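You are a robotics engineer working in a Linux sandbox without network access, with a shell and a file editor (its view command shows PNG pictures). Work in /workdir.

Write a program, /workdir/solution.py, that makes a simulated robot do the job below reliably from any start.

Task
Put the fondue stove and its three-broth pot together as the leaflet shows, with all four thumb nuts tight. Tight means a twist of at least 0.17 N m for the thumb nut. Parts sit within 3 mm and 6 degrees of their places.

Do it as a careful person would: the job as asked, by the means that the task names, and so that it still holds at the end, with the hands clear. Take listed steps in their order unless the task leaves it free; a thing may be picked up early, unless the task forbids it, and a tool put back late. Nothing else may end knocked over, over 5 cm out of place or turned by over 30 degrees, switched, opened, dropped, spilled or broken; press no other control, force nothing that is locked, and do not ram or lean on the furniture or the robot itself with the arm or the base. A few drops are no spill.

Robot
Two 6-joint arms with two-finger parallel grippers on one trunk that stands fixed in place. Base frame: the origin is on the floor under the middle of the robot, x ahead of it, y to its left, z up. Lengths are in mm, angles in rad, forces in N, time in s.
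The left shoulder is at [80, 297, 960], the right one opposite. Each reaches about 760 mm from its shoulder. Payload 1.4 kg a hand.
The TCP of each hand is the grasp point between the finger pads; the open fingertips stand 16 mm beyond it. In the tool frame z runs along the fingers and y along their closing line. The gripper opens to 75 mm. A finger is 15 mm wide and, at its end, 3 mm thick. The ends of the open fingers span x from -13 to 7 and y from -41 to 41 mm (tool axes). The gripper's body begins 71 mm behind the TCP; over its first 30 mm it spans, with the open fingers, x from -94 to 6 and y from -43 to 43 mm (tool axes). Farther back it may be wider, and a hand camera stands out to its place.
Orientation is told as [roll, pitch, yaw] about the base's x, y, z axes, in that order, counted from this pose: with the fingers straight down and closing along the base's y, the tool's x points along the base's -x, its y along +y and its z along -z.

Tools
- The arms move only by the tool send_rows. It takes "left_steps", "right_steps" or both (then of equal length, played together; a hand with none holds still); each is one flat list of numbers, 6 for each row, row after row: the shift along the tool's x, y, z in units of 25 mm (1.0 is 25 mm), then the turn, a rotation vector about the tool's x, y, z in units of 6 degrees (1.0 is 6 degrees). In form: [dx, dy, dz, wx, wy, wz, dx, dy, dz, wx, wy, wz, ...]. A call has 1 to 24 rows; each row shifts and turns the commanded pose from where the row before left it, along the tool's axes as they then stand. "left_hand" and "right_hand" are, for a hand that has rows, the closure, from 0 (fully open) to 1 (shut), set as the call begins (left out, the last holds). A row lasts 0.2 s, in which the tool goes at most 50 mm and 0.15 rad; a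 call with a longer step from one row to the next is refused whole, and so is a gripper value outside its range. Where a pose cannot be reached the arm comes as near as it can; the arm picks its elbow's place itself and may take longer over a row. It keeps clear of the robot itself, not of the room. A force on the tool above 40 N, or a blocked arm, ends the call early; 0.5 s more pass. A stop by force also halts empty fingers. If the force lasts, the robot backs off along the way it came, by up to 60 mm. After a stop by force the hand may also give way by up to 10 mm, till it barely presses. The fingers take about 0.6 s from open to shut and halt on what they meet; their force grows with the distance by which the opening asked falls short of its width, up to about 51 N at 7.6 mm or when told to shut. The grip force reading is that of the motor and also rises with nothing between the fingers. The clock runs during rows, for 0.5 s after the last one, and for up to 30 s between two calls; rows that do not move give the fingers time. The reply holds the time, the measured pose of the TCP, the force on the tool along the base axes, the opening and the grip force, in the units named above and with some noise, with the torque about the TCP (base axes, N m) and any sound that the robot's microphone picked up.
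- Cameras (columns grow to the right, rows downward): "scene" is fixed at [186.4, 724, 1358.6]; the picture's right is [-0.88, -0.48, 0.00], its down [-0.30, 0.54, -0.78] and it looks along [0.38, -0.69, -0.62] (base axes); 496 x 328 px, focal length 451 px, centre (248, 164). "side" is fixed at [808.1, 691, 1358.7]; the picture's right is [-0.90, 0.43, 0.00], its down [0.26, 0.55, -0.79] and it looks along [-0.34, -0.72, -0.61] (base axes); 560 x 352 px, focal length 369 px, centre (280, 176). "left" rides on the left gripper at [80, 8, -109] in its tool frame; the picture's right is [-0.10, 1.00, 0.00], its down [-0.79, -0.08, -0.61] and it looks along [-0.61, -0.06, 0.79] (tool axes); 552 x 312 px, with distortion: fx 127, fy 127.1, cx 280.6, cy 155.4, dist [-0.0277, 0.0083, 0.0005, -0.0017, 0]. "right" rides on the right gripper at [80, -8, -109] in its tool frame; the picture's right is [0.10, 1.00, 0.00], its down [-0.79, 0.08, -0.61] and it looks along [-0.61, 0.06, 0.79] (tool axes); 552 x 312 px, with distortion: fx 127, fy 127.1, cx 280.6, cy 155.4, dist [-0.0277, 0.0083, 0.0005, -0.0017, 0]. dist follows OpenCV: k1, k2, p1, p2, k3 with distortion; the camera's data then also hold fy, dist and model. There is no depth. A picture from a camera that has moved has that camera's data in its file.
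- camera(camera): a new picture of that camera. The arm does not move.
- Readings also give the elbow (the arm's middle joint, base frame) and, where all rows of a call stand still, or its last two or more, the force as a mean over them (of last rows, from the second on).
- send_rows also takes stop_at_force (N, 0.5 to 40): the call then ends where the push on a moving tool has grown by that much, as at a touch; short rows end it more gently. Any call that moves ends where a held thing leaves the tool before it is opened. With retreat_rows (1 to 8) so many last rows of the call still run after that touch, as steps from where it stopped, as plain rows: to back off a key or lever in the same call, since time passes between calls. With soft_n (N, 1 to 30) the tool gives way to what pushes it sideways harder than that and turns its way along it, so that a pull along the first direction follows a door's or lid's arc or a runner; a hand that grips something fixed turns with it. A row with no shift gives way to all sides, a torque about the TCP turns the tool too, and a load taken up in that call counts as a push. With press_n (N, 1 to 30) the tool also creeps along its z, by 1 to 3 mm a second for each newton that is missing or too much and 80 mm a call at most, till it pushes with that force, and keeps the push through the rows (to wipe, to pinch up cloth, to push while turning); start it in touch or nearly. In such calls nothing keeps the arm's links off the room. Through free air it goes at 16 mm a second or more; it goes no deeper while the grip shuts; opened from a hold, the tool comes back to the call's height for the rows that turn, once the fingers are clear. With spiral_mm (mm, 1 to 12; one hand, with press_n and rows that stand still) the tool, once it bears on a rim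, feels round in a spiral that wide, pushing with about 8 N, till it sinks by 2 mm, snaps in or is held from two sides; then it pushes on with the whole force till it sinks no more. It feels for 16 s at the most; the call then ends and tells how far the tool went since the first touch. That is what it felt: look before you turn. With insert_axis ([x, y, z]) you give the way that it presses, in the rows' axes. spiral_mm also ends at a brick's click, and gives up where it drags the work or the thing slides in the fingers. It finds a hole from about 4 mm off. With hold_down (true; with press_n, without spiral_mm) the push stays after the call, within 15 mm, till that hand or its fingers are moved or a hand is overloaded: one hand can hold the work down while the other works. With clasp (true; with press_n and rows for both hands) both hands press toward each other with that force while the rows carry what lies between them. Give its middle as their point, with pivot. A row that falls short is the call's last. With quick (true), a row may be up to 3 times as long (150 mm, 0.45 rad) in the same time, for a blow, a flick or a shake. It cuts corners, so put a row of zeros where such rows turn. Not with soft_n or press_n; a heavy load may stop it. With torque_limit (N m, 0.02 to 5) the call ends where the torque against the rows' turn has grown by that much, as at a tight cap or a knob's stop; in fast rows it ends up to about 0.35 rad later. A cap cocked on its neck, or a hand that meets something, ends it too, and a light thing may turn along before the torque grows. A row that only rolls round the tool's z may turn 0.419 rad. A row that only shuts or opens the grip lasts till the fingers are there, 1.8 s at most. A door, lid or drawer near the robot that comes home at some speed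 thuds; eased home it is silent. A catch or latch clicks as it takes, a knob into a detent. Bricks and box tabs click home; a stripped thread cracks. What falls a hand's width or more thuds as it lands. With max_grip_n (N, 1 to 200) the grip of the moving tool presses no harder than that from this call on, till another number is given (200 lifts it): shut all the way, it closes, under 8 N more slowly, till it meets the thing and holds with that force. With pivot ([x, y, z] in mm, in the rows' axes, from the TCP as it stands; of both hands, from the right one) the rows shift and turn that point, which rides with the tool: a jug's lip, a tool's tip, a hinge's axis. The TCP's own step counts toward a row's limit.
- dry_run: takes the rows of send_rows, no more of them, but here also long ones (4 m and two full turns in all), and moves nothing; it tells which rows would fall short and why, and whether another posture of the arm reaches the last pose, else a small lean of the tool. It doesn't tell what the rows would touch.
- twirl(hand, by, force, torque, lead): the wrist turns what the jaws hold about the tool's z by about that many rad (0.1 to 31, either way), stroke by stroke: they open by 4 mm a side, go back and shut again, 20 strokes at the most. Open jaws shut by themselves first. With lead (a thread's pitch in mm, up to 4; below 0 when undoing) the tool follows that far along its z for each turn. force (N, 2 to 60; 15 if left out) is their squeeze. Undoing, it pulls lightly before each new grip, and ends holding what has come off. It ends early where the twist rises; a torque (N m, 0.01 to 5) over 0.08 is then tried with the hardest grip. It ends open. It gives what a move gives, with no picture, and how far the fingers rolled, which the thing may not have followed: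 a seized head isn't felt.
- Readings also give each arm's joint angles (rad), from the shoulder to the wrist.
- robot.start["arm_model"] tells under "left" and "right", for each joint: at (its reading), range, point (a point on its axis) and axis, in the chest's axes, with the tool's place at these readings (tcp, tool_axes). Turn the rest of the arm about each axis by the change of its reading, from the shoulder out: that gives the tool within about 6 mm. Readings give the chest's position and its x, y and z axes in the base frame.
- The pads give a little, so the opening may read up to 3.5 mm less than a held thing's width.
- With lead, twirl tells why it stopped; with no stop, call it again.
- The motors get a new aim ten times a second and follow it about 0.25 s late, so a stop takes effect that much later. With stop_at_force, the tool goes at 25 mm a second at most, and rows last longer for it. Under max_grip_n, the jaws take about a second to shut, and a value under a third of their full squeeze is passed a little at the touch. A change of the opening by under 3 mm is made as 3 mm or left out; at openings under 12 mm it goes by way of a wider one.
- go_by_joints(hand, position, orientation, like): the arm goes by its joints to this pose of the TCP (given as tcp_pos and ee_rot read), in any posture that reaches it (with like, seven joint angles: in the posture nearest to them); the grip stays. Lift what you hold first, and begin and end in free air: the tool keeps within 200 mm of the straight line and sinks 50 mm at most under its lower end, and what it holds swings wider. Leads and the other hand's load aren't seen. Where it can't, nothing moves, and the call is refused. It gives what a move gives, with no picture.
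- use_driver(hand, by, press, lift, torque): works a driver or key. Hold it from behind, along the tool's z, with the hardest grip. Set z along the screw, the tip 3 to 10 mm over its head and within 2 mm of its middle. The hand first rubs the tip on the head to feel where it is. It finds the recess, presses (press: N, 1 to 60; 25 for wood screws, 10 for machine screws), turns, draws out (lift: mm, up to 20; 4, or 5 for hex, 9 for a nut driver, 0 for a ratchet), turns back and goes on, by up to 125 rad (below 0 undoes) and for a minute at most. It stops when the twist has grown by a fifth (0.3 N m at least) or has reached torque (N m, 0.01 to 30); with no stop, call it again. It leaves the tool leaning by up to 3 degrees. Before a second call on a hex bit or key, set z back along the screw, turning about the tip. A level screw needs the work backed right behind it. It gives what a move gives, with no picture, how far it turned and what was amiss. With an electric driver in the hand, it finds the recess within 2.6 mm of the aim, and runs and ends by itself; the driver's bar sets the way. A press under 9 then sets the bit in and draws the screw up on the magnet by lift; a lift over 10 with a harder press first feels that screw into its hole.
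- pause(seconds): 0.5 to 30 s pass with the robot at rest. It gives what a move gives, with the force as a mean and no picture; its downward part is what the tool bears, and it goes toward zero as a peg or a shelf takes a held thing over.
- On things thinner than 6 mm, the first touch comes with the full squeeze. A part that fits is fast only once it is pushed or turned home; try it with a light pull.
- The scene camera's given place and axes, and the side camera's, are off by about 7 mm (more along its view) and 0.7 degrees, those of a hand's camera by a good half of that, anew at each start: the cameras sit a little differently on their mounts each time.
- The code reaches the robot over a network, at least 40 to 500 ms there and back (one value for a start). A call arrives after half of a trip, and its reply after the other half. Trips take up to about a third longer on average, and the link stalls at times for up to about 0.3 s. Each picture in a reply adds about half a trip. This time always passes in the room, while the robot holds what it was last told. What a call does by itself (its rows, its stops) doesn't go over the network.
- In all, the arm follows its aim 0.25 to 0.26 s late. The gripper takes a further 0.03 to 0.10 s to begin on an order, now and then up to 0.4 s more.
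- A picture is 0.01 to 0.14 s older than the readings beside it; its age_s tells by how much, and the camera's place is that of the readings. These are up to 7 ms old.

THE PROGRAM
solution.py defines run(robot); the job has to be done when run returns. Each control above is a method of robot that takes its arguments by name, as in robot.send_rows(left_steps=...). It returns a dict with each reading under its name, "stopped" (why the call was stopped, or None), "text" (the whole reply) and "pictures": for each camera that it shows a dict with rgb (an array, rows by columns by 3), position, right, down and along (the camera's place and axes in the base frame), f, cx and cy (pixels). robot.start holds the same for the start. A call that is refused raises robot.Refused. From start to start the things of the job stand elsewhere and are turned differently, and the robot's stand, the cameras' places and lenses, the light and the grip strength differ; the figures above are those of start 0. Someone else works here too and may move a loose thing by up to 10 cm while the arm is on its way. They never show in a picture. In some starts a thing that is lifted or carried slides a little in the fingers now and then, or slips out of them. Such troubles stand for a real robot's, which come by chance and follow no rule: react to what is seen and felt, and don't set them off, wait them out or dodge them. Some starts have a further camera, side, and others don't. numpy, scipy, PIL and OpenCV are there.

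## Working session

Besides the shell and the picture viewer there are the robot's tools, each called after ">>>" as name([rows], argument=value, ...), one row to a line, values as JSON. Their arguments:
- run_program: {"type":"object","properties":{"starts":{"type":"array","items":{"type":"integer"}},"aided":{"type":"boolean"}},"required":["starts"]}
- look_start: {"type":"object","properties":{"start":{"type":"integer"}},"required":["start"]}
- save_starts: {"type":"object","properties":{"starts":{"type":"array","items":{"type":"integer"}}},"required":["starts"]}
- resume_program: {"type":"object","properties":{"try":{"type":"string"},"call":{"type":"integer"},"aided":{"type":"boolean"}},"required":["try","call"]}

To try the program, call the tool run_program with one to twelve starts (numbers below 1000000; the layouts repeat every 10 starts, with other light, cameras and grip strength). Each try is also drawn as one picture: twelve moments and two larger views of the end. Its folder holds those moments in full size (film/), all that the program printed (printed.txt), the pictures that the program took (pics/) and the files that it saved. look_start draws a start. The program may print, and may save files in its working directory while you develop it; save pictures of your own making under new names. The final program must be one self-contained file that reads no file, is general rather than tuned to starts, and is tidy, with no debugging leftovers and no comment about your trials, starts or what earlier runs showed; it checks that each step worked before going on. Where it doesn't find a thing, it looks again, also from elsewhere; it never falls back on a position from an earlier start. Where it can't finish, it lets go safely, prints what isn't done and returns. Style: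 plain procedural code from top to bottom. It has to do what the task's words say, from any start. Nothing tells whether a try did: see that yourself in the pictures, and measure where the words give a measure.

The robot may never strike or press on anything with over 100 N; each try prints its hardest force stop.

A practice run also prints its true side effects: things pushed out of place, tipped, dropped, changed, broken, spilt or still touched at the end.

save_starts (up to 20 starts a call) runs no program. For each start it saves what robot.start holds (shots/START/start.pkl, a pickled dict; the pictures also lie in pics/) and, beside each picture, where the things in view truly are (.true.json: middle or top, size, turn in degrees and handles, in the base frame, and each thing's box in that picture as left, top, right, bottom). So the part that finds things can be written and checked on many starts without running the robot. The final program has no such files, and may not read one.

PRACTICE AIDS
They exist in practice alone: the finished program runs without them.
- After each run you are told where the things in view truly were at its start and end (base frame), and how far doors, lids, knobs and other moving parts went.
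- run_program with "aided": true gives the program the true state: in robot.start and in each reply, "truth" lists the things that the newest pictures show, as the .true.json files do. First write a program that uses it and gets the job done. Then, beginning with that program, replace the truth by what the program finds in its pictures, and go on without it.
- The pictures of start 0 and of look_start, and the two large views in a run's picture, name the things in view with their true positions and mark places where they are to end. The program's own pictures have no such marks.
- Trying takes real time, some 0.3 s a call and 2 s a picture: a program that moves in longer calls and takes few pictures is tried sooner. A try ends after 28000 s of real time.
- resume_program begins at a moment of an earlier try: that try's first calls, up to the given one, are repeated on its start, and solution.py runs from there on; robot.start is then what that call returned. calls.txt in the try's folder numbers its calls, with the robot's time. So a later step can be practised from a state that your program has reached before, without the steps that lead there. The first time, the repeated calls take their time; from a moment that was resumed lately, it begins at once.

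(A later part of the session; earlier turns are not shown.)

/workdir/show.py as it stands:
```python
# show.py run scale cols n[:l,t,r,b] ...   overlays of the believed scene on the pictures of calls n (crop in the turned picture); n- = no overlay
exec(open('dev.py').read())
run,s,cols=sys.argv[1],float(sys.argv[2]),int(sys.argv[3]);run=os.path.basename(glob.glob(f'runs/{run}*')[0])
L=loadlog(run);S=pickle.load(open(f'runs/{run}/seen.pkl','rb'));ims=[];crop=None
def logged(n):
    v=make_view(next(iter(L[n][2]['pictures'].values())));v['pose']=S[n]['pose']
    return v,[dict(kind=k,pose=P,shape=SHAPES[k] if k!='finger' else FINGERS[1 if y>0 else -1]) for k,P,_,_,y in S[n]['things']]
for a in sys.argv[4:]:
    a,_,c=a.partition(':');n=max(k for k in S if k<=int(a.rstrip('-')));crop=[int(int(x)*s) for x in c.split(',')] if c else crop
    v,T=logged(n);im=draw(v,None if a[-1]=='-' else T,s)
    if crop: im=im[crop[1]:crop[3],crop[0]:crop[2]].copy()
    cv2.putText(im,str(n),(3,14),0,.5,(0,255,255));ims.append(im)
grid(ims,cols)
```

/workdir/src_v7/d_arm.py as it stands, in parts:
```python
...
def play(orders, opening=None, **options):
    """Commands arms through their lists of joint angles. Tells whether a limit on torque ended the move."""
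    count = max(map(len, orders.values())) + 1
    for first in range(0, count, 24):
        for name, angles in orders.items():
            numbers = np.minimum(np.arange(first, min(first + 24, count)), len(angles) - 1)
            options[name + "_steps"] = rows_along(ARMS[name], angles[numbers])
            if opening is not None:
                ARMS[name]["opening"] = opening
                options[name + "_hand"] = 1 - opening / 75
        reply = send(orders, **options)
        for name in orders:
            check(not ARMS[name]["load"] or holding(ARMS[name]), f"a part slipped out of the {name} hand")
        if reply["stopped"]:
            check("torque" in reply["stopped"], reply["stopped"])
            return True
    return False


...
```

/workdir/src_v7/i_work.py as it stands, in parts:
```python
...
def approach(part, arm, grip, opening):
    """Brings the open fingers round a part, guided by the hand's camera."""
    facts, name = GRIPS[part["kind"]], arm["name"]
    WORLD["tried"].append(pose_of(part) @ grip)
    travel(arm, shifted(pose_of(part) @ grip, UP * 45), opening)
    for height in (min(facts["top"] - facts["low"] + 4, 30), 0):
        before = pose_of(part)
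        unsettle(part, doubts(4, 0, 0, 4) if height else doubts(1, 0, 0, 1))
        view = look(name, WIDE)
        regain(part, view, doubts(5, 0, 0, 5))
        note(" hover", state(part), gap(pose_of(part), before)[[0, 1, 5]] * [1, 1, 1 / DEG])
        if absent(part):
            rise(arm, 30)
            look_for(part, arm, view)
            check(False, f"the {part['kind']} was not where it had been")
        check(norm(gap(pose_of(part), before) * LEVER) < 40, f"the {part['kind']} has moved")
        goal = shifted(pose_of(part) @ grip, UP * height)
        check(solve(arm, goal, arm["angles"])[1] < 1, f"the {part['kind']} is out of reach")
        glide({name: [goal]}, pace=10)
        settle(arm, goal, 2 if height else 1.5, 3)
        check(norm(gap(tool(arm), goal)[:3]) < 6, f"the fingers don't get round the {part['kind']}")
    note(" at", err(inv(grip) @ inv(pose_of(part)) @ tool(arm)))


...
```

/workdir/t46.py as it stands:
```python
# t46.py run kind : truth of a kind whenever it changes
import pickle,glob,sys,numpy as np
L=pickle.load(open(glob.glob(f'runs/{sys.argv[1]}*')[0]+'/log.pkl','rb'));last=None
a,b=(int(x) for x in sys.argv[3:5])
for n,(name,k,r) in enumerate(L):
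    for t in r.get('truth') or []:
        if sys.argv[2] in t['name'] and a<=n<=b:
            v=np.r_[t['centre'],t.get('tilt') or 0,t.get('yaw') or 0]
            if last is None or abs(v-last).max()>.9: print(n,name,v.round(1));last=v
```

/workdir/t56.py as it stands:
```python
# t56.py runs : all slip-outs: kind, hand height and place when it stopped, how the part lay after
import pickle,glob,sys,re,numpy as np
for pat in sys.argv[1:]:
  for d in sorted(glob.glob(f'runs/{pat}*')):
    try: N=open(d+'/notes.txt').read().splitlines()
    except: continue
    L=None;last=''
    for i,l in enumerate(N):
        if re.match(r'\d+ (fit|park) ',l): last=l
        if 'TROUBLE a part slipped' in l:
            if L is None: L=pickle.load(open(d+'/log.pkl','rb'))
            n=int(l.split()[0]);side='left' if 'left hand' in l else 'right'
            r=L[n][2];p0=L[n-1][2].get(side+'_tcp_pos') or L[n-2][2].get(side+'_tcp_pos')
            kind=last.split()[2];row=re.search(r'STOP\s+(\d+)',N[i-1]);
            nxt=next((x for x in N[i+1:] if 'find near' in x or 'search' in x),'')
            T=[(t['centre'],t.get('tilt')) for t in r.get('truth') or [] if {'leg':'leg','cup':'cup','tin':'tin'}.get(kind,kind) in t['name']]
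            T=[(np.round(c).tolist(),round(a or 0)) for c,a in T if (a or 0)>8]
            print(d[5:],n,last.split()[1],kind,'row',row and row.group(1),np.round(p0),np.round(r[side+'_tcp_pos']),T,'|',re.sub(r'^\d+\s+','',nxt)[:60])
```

View /workdir/v/m.png

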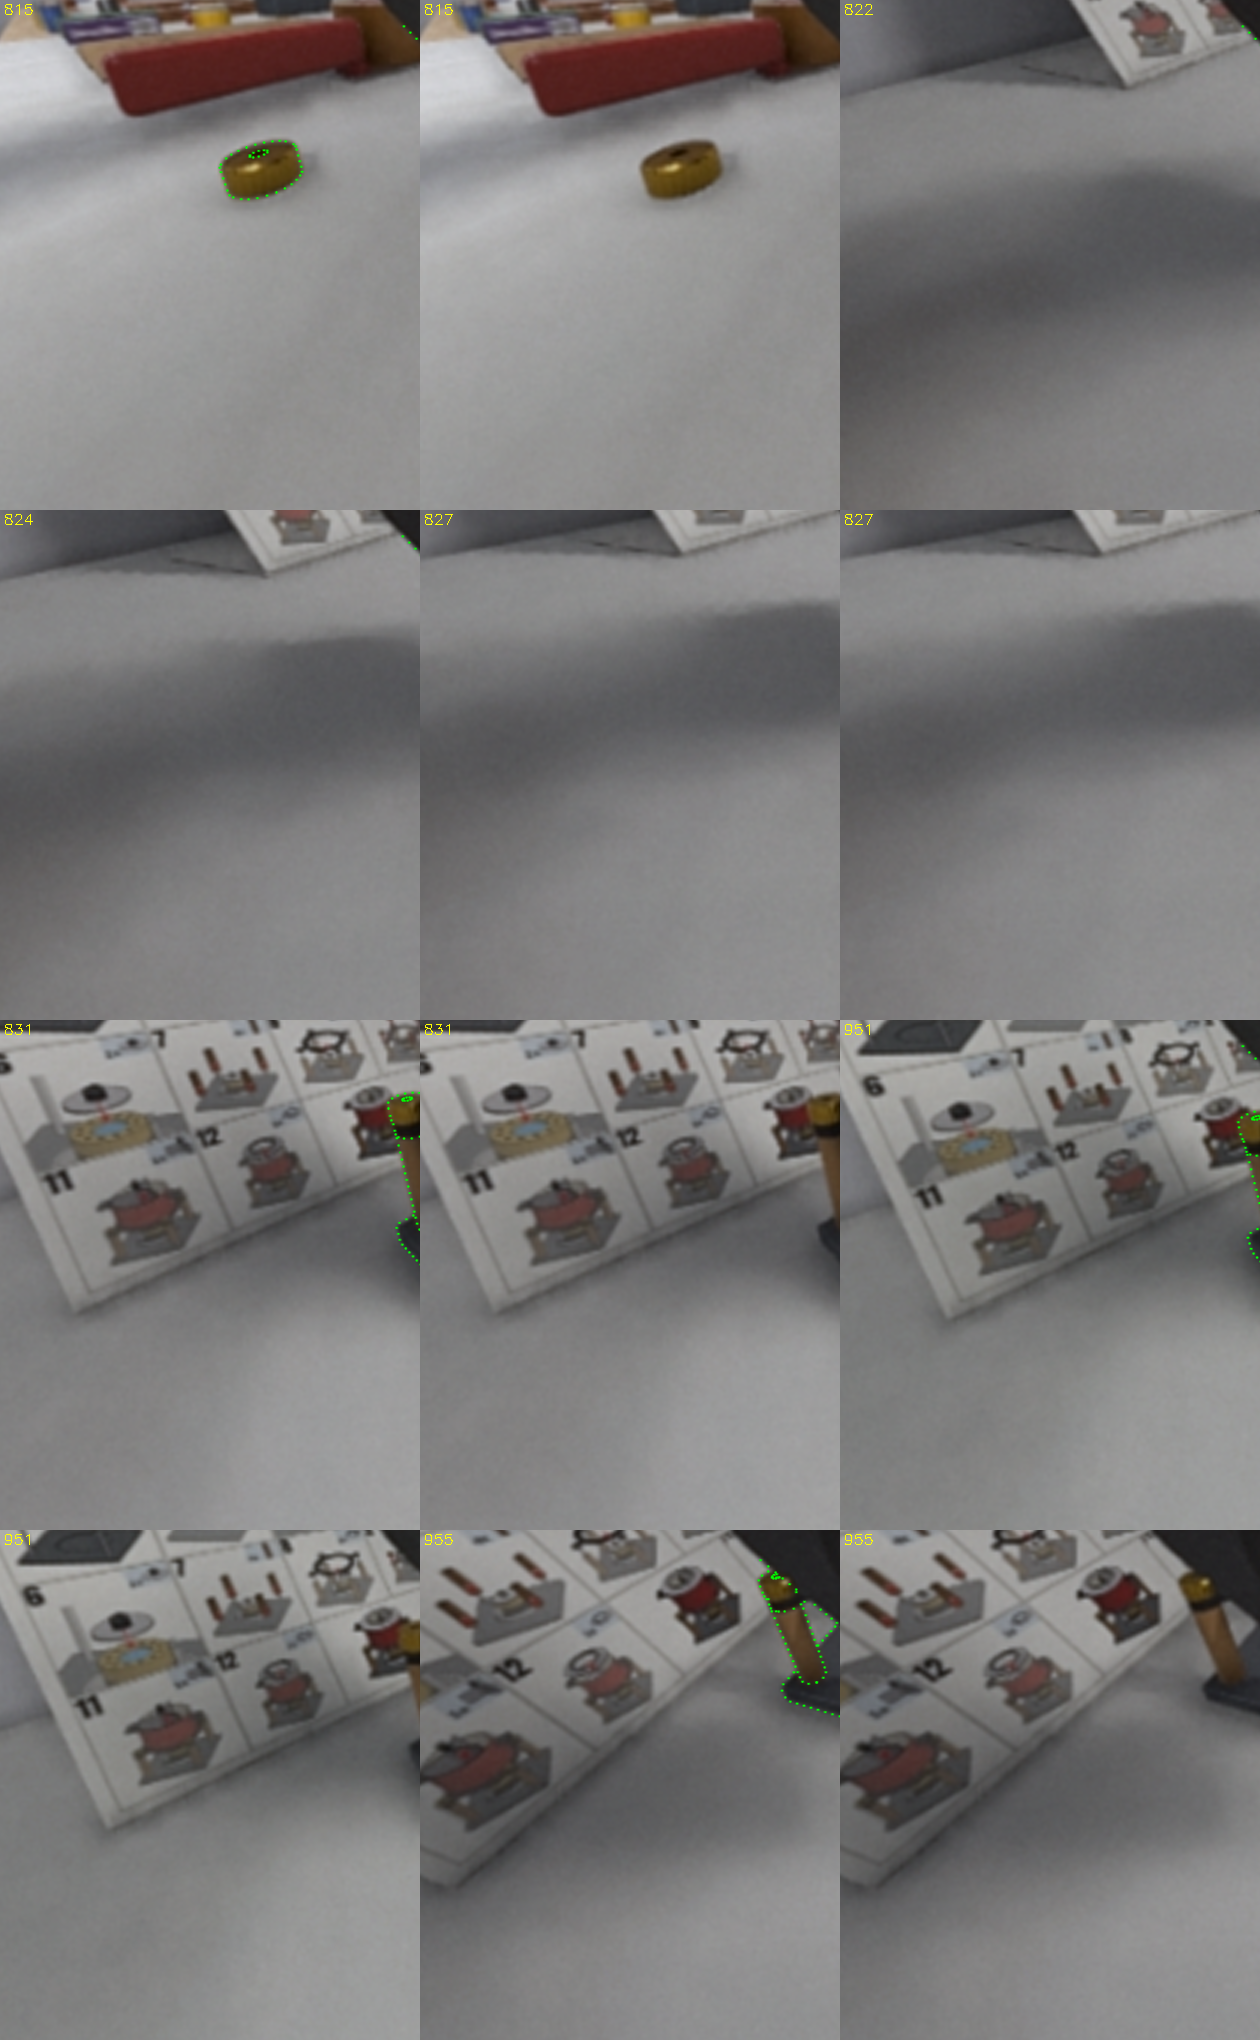

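```bash
cd /workdir && export OMP_NUM_THREADS=1 OPENBLAS_NUM_THREADS=1; python show.py 024_start109 3 4 815:230,125,330,215 815- 822 822- 827 827- 831 831- 951 951- 959 959- 964 964-; python t46.py 024_start109 nut 805 966 | awk '{k=$3" "$4" "$5" "$6; if(!(k in s)){s[k]=1; print}}' | head -70 | cut -c1-70
```

```text
805 send_rows [ 406.  206.  753.   90. -178.]
805 send_rows [338. 299. 746.   0. 158.]
805 send_rows [ 568. -165.  854.    0.  -20.]
817 send_rows [ 406.  205.  752.   90. -139.]
818 send_rows [ 406.  205.  753.   90. -139.]
819 send_rows [ 412.  210.  753.   90. -139.]
826 send_rows [ 412.  211.  752.   90. -150.]
828 send_rows [ 411.  211.  787.   90. -150.]
830 send_rows [ 428.  -28.  885.   91. -130.]
832 send_rows [ 429.  -28.  877.   90. -130.]
833 camera [ 429.  -29.  877.   90. -130.]
834 send_rows [ 429.  -28.  875.   90. -130.]
835 send_rows [ 430.  -29.  873.   90. -130.]
836 send_rows [ 429.  -29.  871.   90. -130.]
837 send_rows [ 430.  -29.  871.   90. -130.]
838 send_rows [ 431.  -30.  871.   90. -130.]
846 send_rows [ 440.  -23.  865.   91. -127.]
848 go_by_joints [ 441.  -23.  865.   90. -128.]
849 send_rows [ 435.  -21.  873.   92. -126.]
851 send_rows [ 425.  -29.  874.   90. -129.]
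852 send_rows [ 427.  -32.  874.   90. -130.]
853 send_rows [ 426.  -31.  874.   90. -129.]
855 send_rows [ 429.  -30.  873.   90. -129.]
856 send_rows [ 432.  -31.  875.   90. -130.]
858 send_rows [ 431.  -31.  872.   90. -129.]
859 send_rows [ 433.  -32.  871.   90. -129.]
864 send_rows [ 434.  -19.  866.   90. -129.]
867 send_rows [ 433.  -17.  876.   91. -129.]
869 send_rows [ 433.  -32.  877.   90. -130.]
872 send_rows [ 430.  -30.  872.   90. -129.]
874 send_rows [ 430.  -30.  871.   90. -129.]
880 send_rows [ 420.  -17.  853.   91. -127.]
883 send_rows [ 418.  -15.  862.   92. -127.]
884 camera [ 418.  -15.  863.   92. -127.]
885 send_rows [ 429.  -29.  879.   91. -129.]
886 send_rows [ 431.  -30.  878.   90. -129.]
887 send_rows [ 431.  -31.  878.   90. -129.]
889 send_rows [ 432.  -32.  877.   90. -129.]
891 send_rows [ 431.  -31.  873.   91. -128.]
894 send_rows [ 431.  -31.  871.   91. -128.]
897 send_rows [ 433.  -33.  871.   91. -128.]
899 send_rows [ 420.  -38.  867.   91. -127.]
902 send_rows [ 420.  -38.  877.   91. -127.]
904 send_rows [ 431.  -32.  879.   90. -129.]
905 camera [ 432.  -32.  879.   90. -129.]
907 send_rows [ 430.  -30.  875.   90. -129.]
909 send_rows [ 433.  -34.  872.   90. -129.]
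910 send_rows [ 433.  -34.  871.   90. -129.]
914 send_rows [ 419.  -37.  866.   91. -129.]
917 send_rows [ 418.  -36.  878.   92. -129.]
919 send_rows [ 428.  -33.  880.   90. -129.]
922 send_rows [ 434.  -33.  878.   89. -130.]
923 send_rows [ 433.  -31.  876.   90. -129.]
924 send_rows [ 433.  -31.  873.   90. -129.]
925 send_rows [ 434.  -32.  873.   90. -129.]
926 send_rows [ 433.  -32.  872.   90. -129.]
927 send_rows [ 434.  -33.  871.   90. -129.]
928 send_rows [ 435.  -33.  871.   90. -129.]
933 send_rows [ 434.  -32.  878.   91. -129.]
935 send_rows [ 430.  -29.  877.   90. -129.]
938 send_rows [ 428.  -28.  874.   91. -128.]
939 send_rows [ 427.  -27.  873.   91. -128.]
940 send_rows [ 427.  -27.  871.   91. -128.]
945 send_rows [ 426.  -26.  861.   92. -127.]
945 send_rows [ 568. -166.  854.    0.  -20.]
947 go_by_joints [ 426.  -26.  862.   92. -127.]
948 send_rows [ 425.  -25.  860.   92. -127.]
949 send_rows [335. -99. 757.  90. 109.]
950 send_rows [ 160. -141.   58.   90.  176.]
963 send_rows [ 552. -162.  857.    9.  -25.]
```

View /workdir/v/m.png

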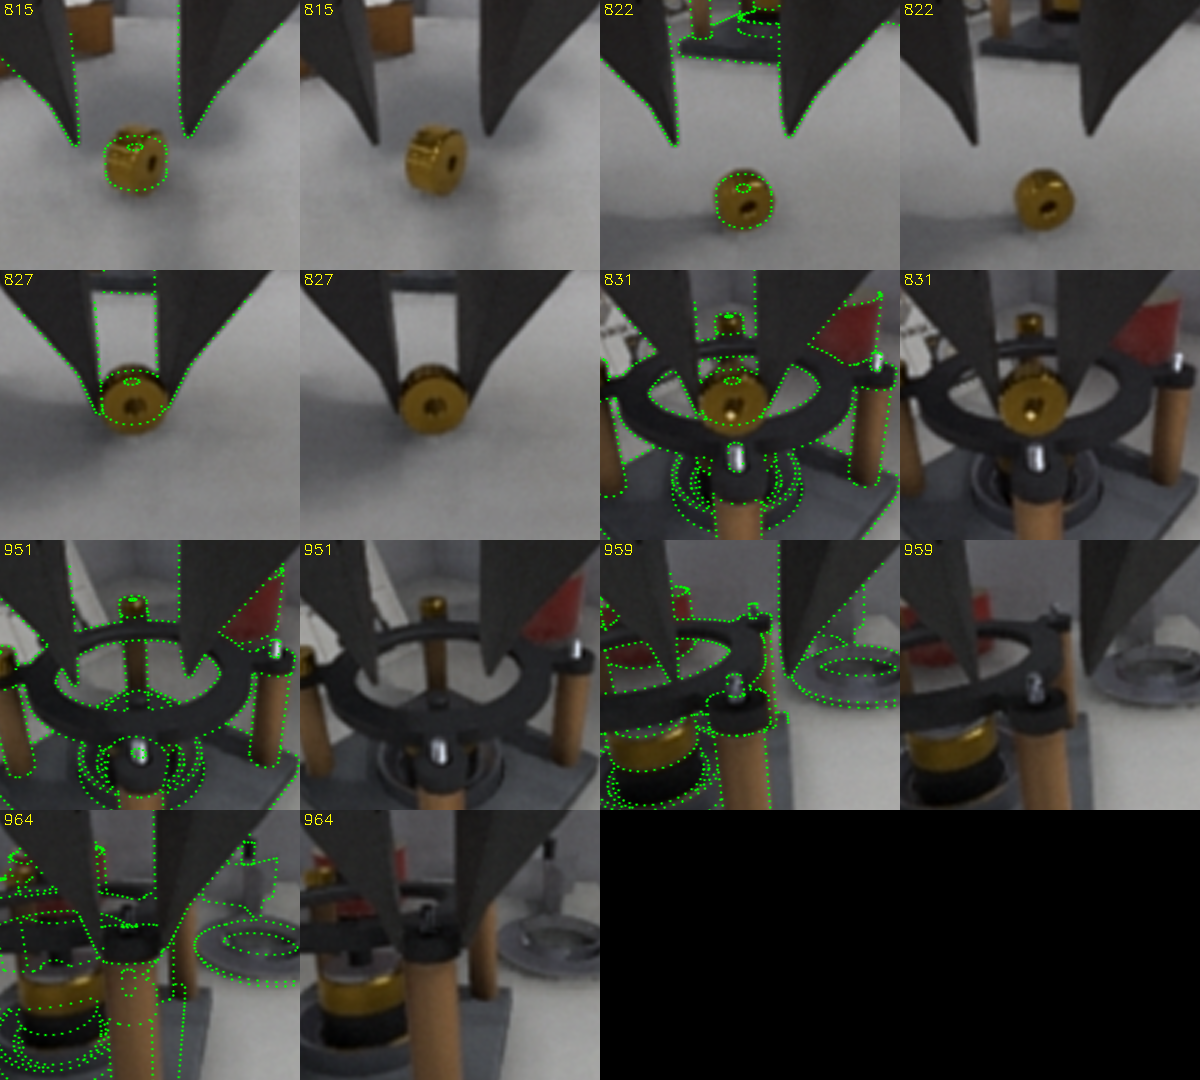

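```bash
cd /workdir && export OMP_NUM_THREADS=1 OPENBLAS_NUM_THREADS=1; python t56.py 021 022 023 024 | cut -c1-190
```

```text
021_start50 131 fit cover row None [383.  20. 757.] [381.  18. 793.] [] | find near cover 0.46 [1.3 1.3] lean 0
021_start50 253 fit leg row None [358. 273. 842.] [388. 226. 947.] [([363.0, 314.0, 750.0], 90)] | find near leg 0.53 [-26.7 96.] lean 90
021_start50 401 fit ring row None [630. 216. 786.] [560. 161. 932.] [] | find near ring 0.58 [10.7 25.3] lean 0
021_start50 1224 fit pot row None [493. -13. 933.] [501. -16. 924.] [([552.0, -64.0, 895.0], 24)] | find near pot 0.12 [0. 0.] lean 3
021_start51 842 fit nut row None [543. 192. 797.] [506.  98. 902.] [] | find near nut 0.73 [14.7 70.7] lean 0
021_start55 103 fit cup row None [ 438. -212.  807.] [ 500. -190.  912.] [] | find near cup 0.66 [-102.7 -8.] lean 0
022_start71 629 park nut row None [504. 355. 761.] [503. 354. 795.] [([505.0, 319.0, 747.0], 180)] | find near nut 0.49 [-1.3 -32.] lean 0
022_start71 647 park nut row None [388. 442. 795.] [389. 318. 796.] [([505.0, 320.0, 746.0], 180)] | find near nut 0.51 [50.7 42.7] lean 0
022_start77 1290 fit pot row None [ 685. -245.  851.] [ 601. -252.  955.] [] | find near pot 0.32 [16. 102.7] lean 0
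022_start83 547 fit nut row None [425.  81. 790.] [408.  41. 896.] [([524.0, 21.0, 753.0], 90)] | find near nut 0.37 [0. 0.] lean 1
  File "/workdir/t56.py", line 14, in <module>
    kind=last.split()[2];row=re.search(r'STOP\s+(\d+)',N[i-1]);
         ~~~~~~~~~~~~^^^
IndexError: list index out of range
```

```bash
cd /workdir && for r in runs/02[1-4]*/; do echo "$(basename $r): $(grep TROUBLE $r/notes.txt | cut -d' ' -f3- | sed 's/the //g; s/a part slipped out of/SLIP/; s/ hand//; s/was not where it had been/moved/' | sort | uniq -c | awk '{$1=$1; printf "%s; ", $0}' | cut -c1-260) => $(grep -h 'Not done\|put together' $r/printed.txt | cut -c1-30)"; done
```

```text
021_start50: 1 SLIP left; 3 SLIP right; 12 no pot is to be seen; 1 pot moved;  => Not done: pot, divider, guard
021_start51: 1 SLIP left; 1 fingers don't get round divider; 1 fingers don't get round guard;  => The stove is put together.
021_start52: 1 stopped in row 24 (left): force on tool passed its limit at 40 N (readings are from after stop); commanded pose is now measured one;  => The stove is put together.
021_start53: 1 fingers don't get round a nut; 1 guard doesn't sit in its place; 1 tin has moved;  => The stove is put together.
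021_start54: 1 fingers don't get round guard;  => The stove is put together.
021_start55: 1 SLIP right; 1 nut doesn't sit in its place; 1 tin moved;  => The stove is put together.
021_start56: 1 fingers don't get round a nut; 1 tin doesn't sit in its place;  => The stove is put together.
021_start57: 1 grip on nut is not right; 1 nut has moved; 1 nut moved;  => The stove is put together.
021_start58:  => The stove is put together.
021_start59: 1 a nut doesn't show on its rod; 14 no nut is to be seen;  => Not done: nut, pot, divider, g
021_start62:  => The stove is put together.
021_start67: 1 guard doesn't sit in its place;  => The stove is put together.
022_start70: 1 cup moved;  => The stove is put together.
022_start71: 2 SLIP left; 7 a nut doesn't get tight; 7 nut doesn't sit in its place; 1 snuffer moved;  => Not done: nut, pot, divider, g
022_start72: 1 stopped in row 4 (left): force on tool passed its limit at 40 N (readings are from after stop); commanded pose is now measured one;  => The stove is put together.
022_start73: 9 dish moved; 1 fingers don't get round dish; 1 stopped in row 15 (left): held thing left tool; commanded pose is now measured one; 1 tin moved;  => Not done: dish, cup, tin, cove
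022_start74: 3 base has moved; 1 divider moved;  => The stove is put together.
022_start75: 1 grip on nut is not right; 1 tin doesn't sit in its place;  => The stove is put together.
022_start76:  => The stove is put together.
022_start77: 1 SLIP right; 1 fingers don't get round nut; 2 nut has moved; 3 nut moved;  => The stove is put together.
022_start78:  => The stove is put together.
022_start79: 1 nut moved;  => The stove is put together.
022_start80: 1 nut moved;  => The stove is put together.
022_start83: 1 SLIP right; 12 no grip takes nut to its place; 1 tin doesn't sit in its place;  => Not done: nut, nut, nut, nut, 
023_start84: 1 grip on nut is not right; 1 stopped in row 2 (left): force on tool passed its limit at 41 N (readings are from after stop); commanded pose is now measured one; 1 stopped in row 2 (left): force on tool passed its limit at 42 N (readings are from after stop);  => Not done: dish, cup, tin, cove
023_start85: 1 SLIP right; 1 cup moved;  => Not done: dish, cup, tin, cove
023_start86: 1 grip on nut is not right; 1 stopped in row 2 (left): force on tool passed its limit at 41 N (readings are from after stop); commanded pose is now measured one; 1 stopped in row 5 (left): force on tool passed its limit at 54 N (readings are from after stop);  => Not done: dish, cup, tin, cove
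023_start87: 1 dish moved; 1 grip on tin is not right; 1 guard moved; 1 nut has moved;  => Not done: dish, cup, tin, cove
023_start88:  => Not done: dish, cup, tin, cove
023_start89: 1 SLIP right; 1 divider moved; 1 nut moved; 1 stopped in row 2 (right): force on tool passed its limit at 41 N (readings are from after stop); commanded pose is now measured one; 1 stopped in row 2 (right): force on tool passed its limit at 42 N (readings are  => Not done: dish, cup, tin, cove
023_start90:  => Not done: dish, cup, tin, cove
023_start91: 1 nut has moved; 1 nut moved;  => Not done: dish, cup, tin, cove
023_start96: 1 SLIP left; 1 SLIP right; 1 nut has moved; 1 stopped in row 2 (left): force on tool passed its limit at 40 N (readings are from after stop); commanded pose is now measured one; 2 stopped in row 2 (left): force on tool passed its limit at 41 N (readings are fr => Not done: dish, cup, tin, cove
023_start99: 1 stopped in row 3 (left): force on tool passed its limit at 42 N (readings are from after stop); commanded pose is now measured one; 1 stopped in row 4 (left): force on tool passed its limit at 47 N (readings are from after stop); commanded pose is now measur => Not done: dish, cup, tin, cove
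024_start100: 1 fingers don't get round a nut;  => The stove is put together.
024_start101: 3 SLIP left; 1 SLIP right; 1 divider has slid far in fingers; 3 nut doesn't sit in its place; 1 snuffer doesn't sit in its place;  => The stove is put together.
024_start103:  => The stove is put together.
024_start106: 1 nut doesn't sit in its place;  => The stove is put together.
024_start109: 1 SLIP left; 1 SLIP right; 1 base has moved; 1 grip on nut is not right; 4 no nut is to be seen; 1 nut doesn't sit in its place; 1 nut moved;  => Not done: nut, pot, divider, g
024_start112: 1 SLIP left; 14 no grip takes leg to its place;  => Not done: leg, ring, nut, nut,
024_start92: 1 nut doesn't sit in its place; 1 stopped in row 5 (left): force on tool passed its limit at 40 N (readings are from after stop); commanded pose is now measured one;  => The stove is put together.
024_start93:  => The stove is put together.
024_start94: 1 base has moved; 1 nut doesn't sit in its place;  => The stove is put together.
024_start95: 1 SLIP right; 4 no nut is to be seen; 1 nut doesn't sit in its place;  => Not done: nut, pot, divider, g
024_start97: 2 fingers don't get round nut; 1 leg doesn't sit in its place; 1 leg moved; 1 nut moved;  => The stove is put together.
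024_start98:  => The stove is put together.
```

```bash
cd /workdir; cat src/d_arm.py; grep -n "def between" -A12 src/a_math.py; cat t13.py
```

```text
# ---------------------------------------------------------------- arms

JOINTS = [0, 1, 3, 4, 5, 6]
LEVER = np.array([1, 1, 1, 200, 200, 200.0])
SIDES = {"left": 1, "right": -1}
DEAD_BANDS = np.array([0.05, 0.32, 0.1, 0.65, 0.35, 0.45]) * DEG  # how far friction holds each joint back
SCATTER = np.array([0.08, 0.15, 0.3, 0.25, 0.2, 0.2]) * DEG  # how far off its forecast a joint comes to rest
WORLD = {}
ARMS = {}


def make_arm(start, name):
    model = start["arm_model"][name]
    chest = frame(start["chest position"], squared(start["chest axes"]))
    points = apply(chest, model["point"])[JOINTS]
    axes = unit(np.array(model["axis"])[JOINTS] @ chest[:3, :3].T)
    twists = np.zeros((6, 4, 4))
    for twist, point, axis in zip(twists, points, axes):
        twist[:3, :3], twist[:3, 3] = skew(axis), np.cross(point, axis)
    at = np.array(model["at"])[JOINTS]
    return {"name": name, "points": points, "axes": axes, "joints": twists, "at": at,
            "range": np.array(model["range"])[JOINTS].T, "tool": chest @ frame(model["tcp"], squared(model["tool_axes"])),
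            "angles": at.copy(), "opening": 75, "load": None, "errors": np.zeros(6), "play": np.eye(4),
            "adrift": True, "way": np.zeros(6), "sag": np.zeros(6), "sag_variance": np.full(6, (0.3 * DEG) ** 2)}


def forward(arm, angles):
    """The TCP's pose and the joints' points and axes, for one set of joint angles or many."""
    pose, points, axes = np.eye(4) * np.ones(np.shape(angles)[:-1] + (1, 1)), [], []
    for k, twist in enumerate(arm["joints"]):
        points.append(pose[..., :3, :3] @ arm["points"][k] + pose[..., :3, 3])
        axes.append(pose[..., :3, :3] @ arm["axes"][k])
        turn = (angles[..., k] - arm["at"][k])[..., None, None]
        pose = pose @ (np.eye(4) + np.sin(turn) * twist + (1 - np.cos(turn)) * twist @ twist)
    return pose @ arm["tool"], np.stack(points, -2), np.stack(axes, -2)


def inverse(arm, poses, guess=None, rounds=25):
    """The joint angles for TCP poses, and by how many mm they miss."""
    angles = np.ones(poses.shape[:-2] + (1,)) * (arm["at"] if guess is None else guess)
    if guess is None:
        turn = bearing(poses[..., :3, 3] - 240 * poses[..., :3, 2] - arm["points"][0])
        angles[..., 0] += wrap(turn - bearing(arm["points"][3] - arm["points"][0])) * arm["axes"][0, 2]
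    for _ in range(rounds):
        pose, points, axes = forward(arm, angles)
        turn = np.cross(pose[..., :3, :3], poses[..., :3, :3], axis=-2).sum(-1) / 2
        miss = np.concatenate([poses[..., :3, 3] - pose[..., :3, 3], turn], -1) * LEVER
        if norm(miss).max() < 0.005:
            break
        slopes = np.concatenate([np.cross(axes, pose[..., None, :3, 3] - points), axes], -1) * LEVER
        step = np.linalg.solve(slopes @ np.swapaxes(slopes, -1, -2) + 30 * np.eye(6), slopes @ miss[..., None])[..., 0]
        angles = np.clip(angles + step / np.maximum(1, np.abs(step).max(-1, keepdims=True) / 0.3), *arm["range"])
    return angles, norm(miss)


def tool(arm, angles=None):
    """Where the TCP truly is, as far as the pictures have told."""
    return forward(arm, (arm["angles"] if angles is None else angles) + arm["errors"])[0] @ arm["play"]


def solve(arm, poses, guess=None):
    """The joint readings at which the TCP truly has these poses, and by how many mm they miss."""
    angles, miss = inverse(arm, poses @ inv(arm["play"]), guess)
    return angles - arm["errors"], miss


def take_readings(reply):
    WORLD["reply"] = reply
    for name, arm in ARMS.items():
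        axes = Rotation.from_euler("xyz", reply[name + "_ee_rot"]).as_matrix() @ FINGERS_DOWN
        arm["angles"] = inverse(arm, frame(reply[name + "_tcp_pos"], axes), np.array(reply[name + "_joint angles"])[JOINTS])[0]
        arm["width"] = reply[name + "_gripper_width"]


def commanded(arm):
    """The pose that the robot was last told to hold. After a stop that isn't known, and a move by the joints sets it anew."""
    if arm["adrift"]:
        robot, name = WORLD["robot"], arm["name"]
        pose = forward(arm, arm["angles"] + arm["sag"])[0]
        turn = Rotation.from_matrix(pose[:3, :3] @ FINGERS_DOWN.T).as_euler("xyz")
        try:
            take_readings(robot.go_by_joints(hand=name, position=pose[:3, 3].tolist(), orientation=turn.tolist(),
                                             like=WORLD["reply"][name + "_joint angles"]))
            arm.update(told=pose, way=np.zeros(6), adrift=False)
        except robot.Refused:
            arm["told"] = forward(arm, arm["angles"])[0]
    return arm["told"]


def send(names, **options):
    """Sends rows to the named arms and takes in the reply."""
    reply = WORLD["robot"].send_rows(**options)
    take_readings(reply)
    for name in names:
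        ARMS[name]["adrift"] |= bool(reply["stopped"]) or "out of reach" in reply["text"]
    return reply


def rows_along(arm, orders):
    """The rows that command an arm to one set of joint angles after the other."""
    rows, pose = [], commanded(arm)
    for ahead in forward(arm, orders)[0]:
        step = inv(pose) @ ahead
        row = np.r_[step[:3, 3], rotvec(step)]
        row /= max(1, norm(row[:3]) / 49, norm(row[3:]) / 0.148)
        pose = pose @ frame(row[:3], rot(row[3:]))
        rows += np.r_[row[:3] / 25, row[3:] / (6 * DEG)].tolist()
    arm["told"] = pose
    return rows


def orders_for(arm, track):
    """The joint angles to command for a track: each joint has to run ahead by what its load and its friction cost."""
    orders, steps = [], np.diff(np.vstack([arm["angles"], track]), axis=0)
    commanded(arm)
    for angles, step in zip(track, steps):
        arm["way"] = np.clip(arm["way"] + step / (0.04 * DEG), -1, 1)
        orders.append(angles + arm["sag"] + DEAD_BANDS * arm["way"])
    return np.array(orders)


def learn_sag(arm, travel):
    """Refines, after a move in free air, how far each joint sags under its load."""
    lag = inverse(arm, arm["told"], arm["angles"])[0] - arm["angles"] - arm["sag"]
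    moved = np.abs(travel) > 0.15 * DEG
    surprise = lag - np.where(moved, DEAD_BANDS * arm["way"], np.clip(lag, -DEAD_BANDS, DEAD_BANDS))
    arm["sag_variance"] += (0.4 * SCATTER) ** 2 + (0.004 * norm(travel)) ** 2
    gain = arm["sag_variance"] / (arm["sag_variance"] + SCATTER ** 2)
    arm["sag"] += gain * np.clip(surprise, -2 * DEG, 2 * DEG)
    arm["sag_variance"] *= 1 - gain * moved


def holding(arm):
    return arm["load"] is not None and abs(arm["width"] - arm["held"]) < max(0.6 * arm["held"], 0.5)


def touching(arm):
    """Whether the hand presses down on something with more force than the joints' friction feigns."""
    return WORLD["reply"][arm["name"] + "_ft_force"][2] > 7


def play(orders, opening=None, **options):
    """Commands arms through their lists of joint angles. Tells whether a limit on torque ended the move."""
    count = max(map(len, orders.values())) + 1
    for first in range(0, count, 24):
        for name, angles in orders.items():
            numbers = np.minimum(np.arange(first, min(first + 24, count)), len(angles) - 1)
            options[name + "_steps"] = rows_along(ARMS[name], angles[numbers])
            if opening is not None:
                ARMS[name]["opening"] = opening
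                options[name + "_hand"] = 1 - opening / 75
        reply = send(orders, **options)
        for name in orders:
            check(not ARMS[name]["load"] or holding(ARMS[name]), f"a part slipped out of the {name} hand")
        if reply["stopped"]:
            check("torque" in reply["stopped"], reply["stopped"])
            return True
    return False


def between(poses, pace):
    """Poses along straight lines through the given ones, at most pace mm apart; a turn counts at a lever."""
    steps = []
    for start, end in zip(poses[:-1], poses[1:]):
        step = gap(end, start)
        count = int(max(norm(step[:3]), 280 * norm(step[3:])) / pace) + 1
        steps.append(nudged(start, np.outer(np.arange(1, count + 1) / count, step)))
    return np.concatenate(steps)


def follow(tracks, free=True, **options):
    """Leads hands from where they are along tracks of joint angles; free tells that they touch nothing."""
    before = {name: ARMS[name]["angles"] for name in tracks}
    stopped = play({name: orders_for(ARMS[name], track) for name, track in tracks.items()}, **options)
    for name, angles in before.items():
        if free and not ARMS[name]["adrift"] and not touching(ARMS[name]):
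            learn_sag(ARMS[name], ARMS[name]["angles"] - angles)
    return stopped


def glide(goals, pace=30, **options):
    """Moves hands, each through its list of poses."""
    return follow({name: solve(ARMS[name], between([tool(ARMS[name])] + list(poses), pace), ARMS[name]["angles"])[0]
                   for name, poses in goals.items()}, **options)


def settle(arm, goal, slack, tries=4):
    """Brings the TCP to a pose in small steps, till it is within so many mm of it; it stays above what it touches."""
    for _ in range(tries):
        if touching(arm):
            goal = shifted(goal, UP * (1.5 + max(0, gap(tool(arm), goal)[2])))
        elif norm(gap(goal, tool(arm)) * [1, 1, 0.5, 60, 60, 60]) < slack:
            break
        glide({arm["name"]: [goal]}, pace=8)


def creep(arm, point, shift, upward=False):
    """Shifts a point that rides with the hand by a few mm, and tells how far it should have gone.

    Only the first three joints turn, as they stick least, and the shoulder turns only downward or only upward."""
    order = inverse(arm, commanded(arm), arm["angles"])[0]
    _, points, axes = forward(arm, arm["angles"] + arm["errors"])
    slopes, weights = np.cross(axes[:3], point - points[:3]), np.array([1, 1, 0.1])
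    way = np.sign(slopes[1, 2]) * (1 if upward else -1)
    for _ in range(2):
        step = np.linalg.solve(slopes * weights @ slopes.T + 100 * np.eye(3), slopes * weights @ shift)
        slopes[1] *= step[1] * way >= 0
    order[:3] += step
    order[1] += (way - arm["way"][1]) * DEAD_BANDS[1]
    arm["way"][1] = way
    play({arm["name"]: order[None]})
    return step @ slopes


def feel_round(arm):
    """Lets the robot press the held part lightly on a rim and feel round in a spiral for the way in."""
    rows = {arm["name"] + "_steps": [0.0] * 12}
    send([arm["name"]], **rows, press_n=2, spiral_mm=4, insert_axis=(-tool(arm)[2, :3]).tolist())
    arm["adrift"] = True
    check(holding(arm), f"a part slipped out of the {arm['name']} hand")


def set_jaws(arm, opening):
    arm["opening"] = opening
    send([arm["name"]], **{arm["name"] + "_steps": [0.0] * 6, arm["name"] + "_hand": 1 - opening / 75})


def connect(robot):
    WORLD.clear()
    WORLD["robot"] = robot
    for name in SIDES:
        ARMS[name] = make_arm(robot.start, name)
    take_readings(robot.start)
import re,traceback as _tb
exec(open('dev.py').read())
O=[]
def err(P): return P[:2,3]
def print_(*a): pass
def note(*a): O.append(' '.join(str(np.round(x).astype(int)) if isinstance(x,np.ndarray) else str(x) for x in a).replace('cost ','').replace('tilt ','t').replace('right','R').replace('left','L'))
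def elbow(arm,P): return solve(arm,P)[0][2]/DEG
def pick(plan):
    O[-1]+=' e%.0f/%.0f'%(elbow(plan['arm'],pose_of(plan['part'])@plan['grip']),elbow(plan['arm'],plan['goal']@plan['grip']))
    plan['arm']['load_']=plan['part']
def put(arm,seat): arm['load_'].update(carrier=PARTS[0],offset=seat['offset'].copy(),seat=seat)
def set_down(arm,spot): arm['load_'].update(offset=spot)
def shove(plan): plan["part"]["offset"]=shifted(plan["part"]["offset"],plan["path"][-1]*[.9,.9,0])
def tighten(nut):
    p=best_strokes(nut);O.append(f"[{p['arm']['name'][0]} span {p['span']/DEG:.0f} t{np.arccos(-p['grip'][2,2])/DEG:.0f} c{p['cost']:.1f} e{min(elbow(p['arm'],P) for P in arc(nut,p['grip'],0,p['span'],.1)+[turning_pose(nut)@p['grip']]):.0f}]" if np.isfinite(p['cost']) else '[NONE]')
def free_hands(): pass
def search(): pass
def review(): pass
def grasp(part,arm,grip,op):
    part['offset']=shifted(part['offset'],np.array([float(x) for x in O[-1].split('[')[-1][:-1].split()]));raise RuntimeError('')
def setup(i):
    L=loadlog(f'007_start1{i}');g=views_of(L);next(g);O.clear()
    for k,P in truth(i): PARTS.append(enlist(dict(kind=k,shape=SHAPES[k],carrier=None,offset=P,found=True,seat=None),np.zeros(6)))
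    pts=np.concatenate([apply(pose_of(p),SKINS[p['kind']]) for p in PARTS]);WORLD.update(patch=(pts.min(0),pts.max(0)),hull=ConvexHull(pts[:,:2]).equations)
    WORLD.update(seats=list_seats(), tried=[], draws=0, first_place=pose_of(PARTS[0])[:3, 3])
    if len(named('nut'))<4: WORLD['seats'].pop(13)
if __name__=='__main__':
  for i in map(int,sys.argv[1:]):
    t0=time.time();setup(i);_p=print;print=print_;assemble();print=_p
    print(i,'| '.join(re.sub(r'^fit (\w\w\w)\w* \[.*?\]',r'\1',o) for o in O),f'{time.time()-t0:.0f}s',flush=True)
```

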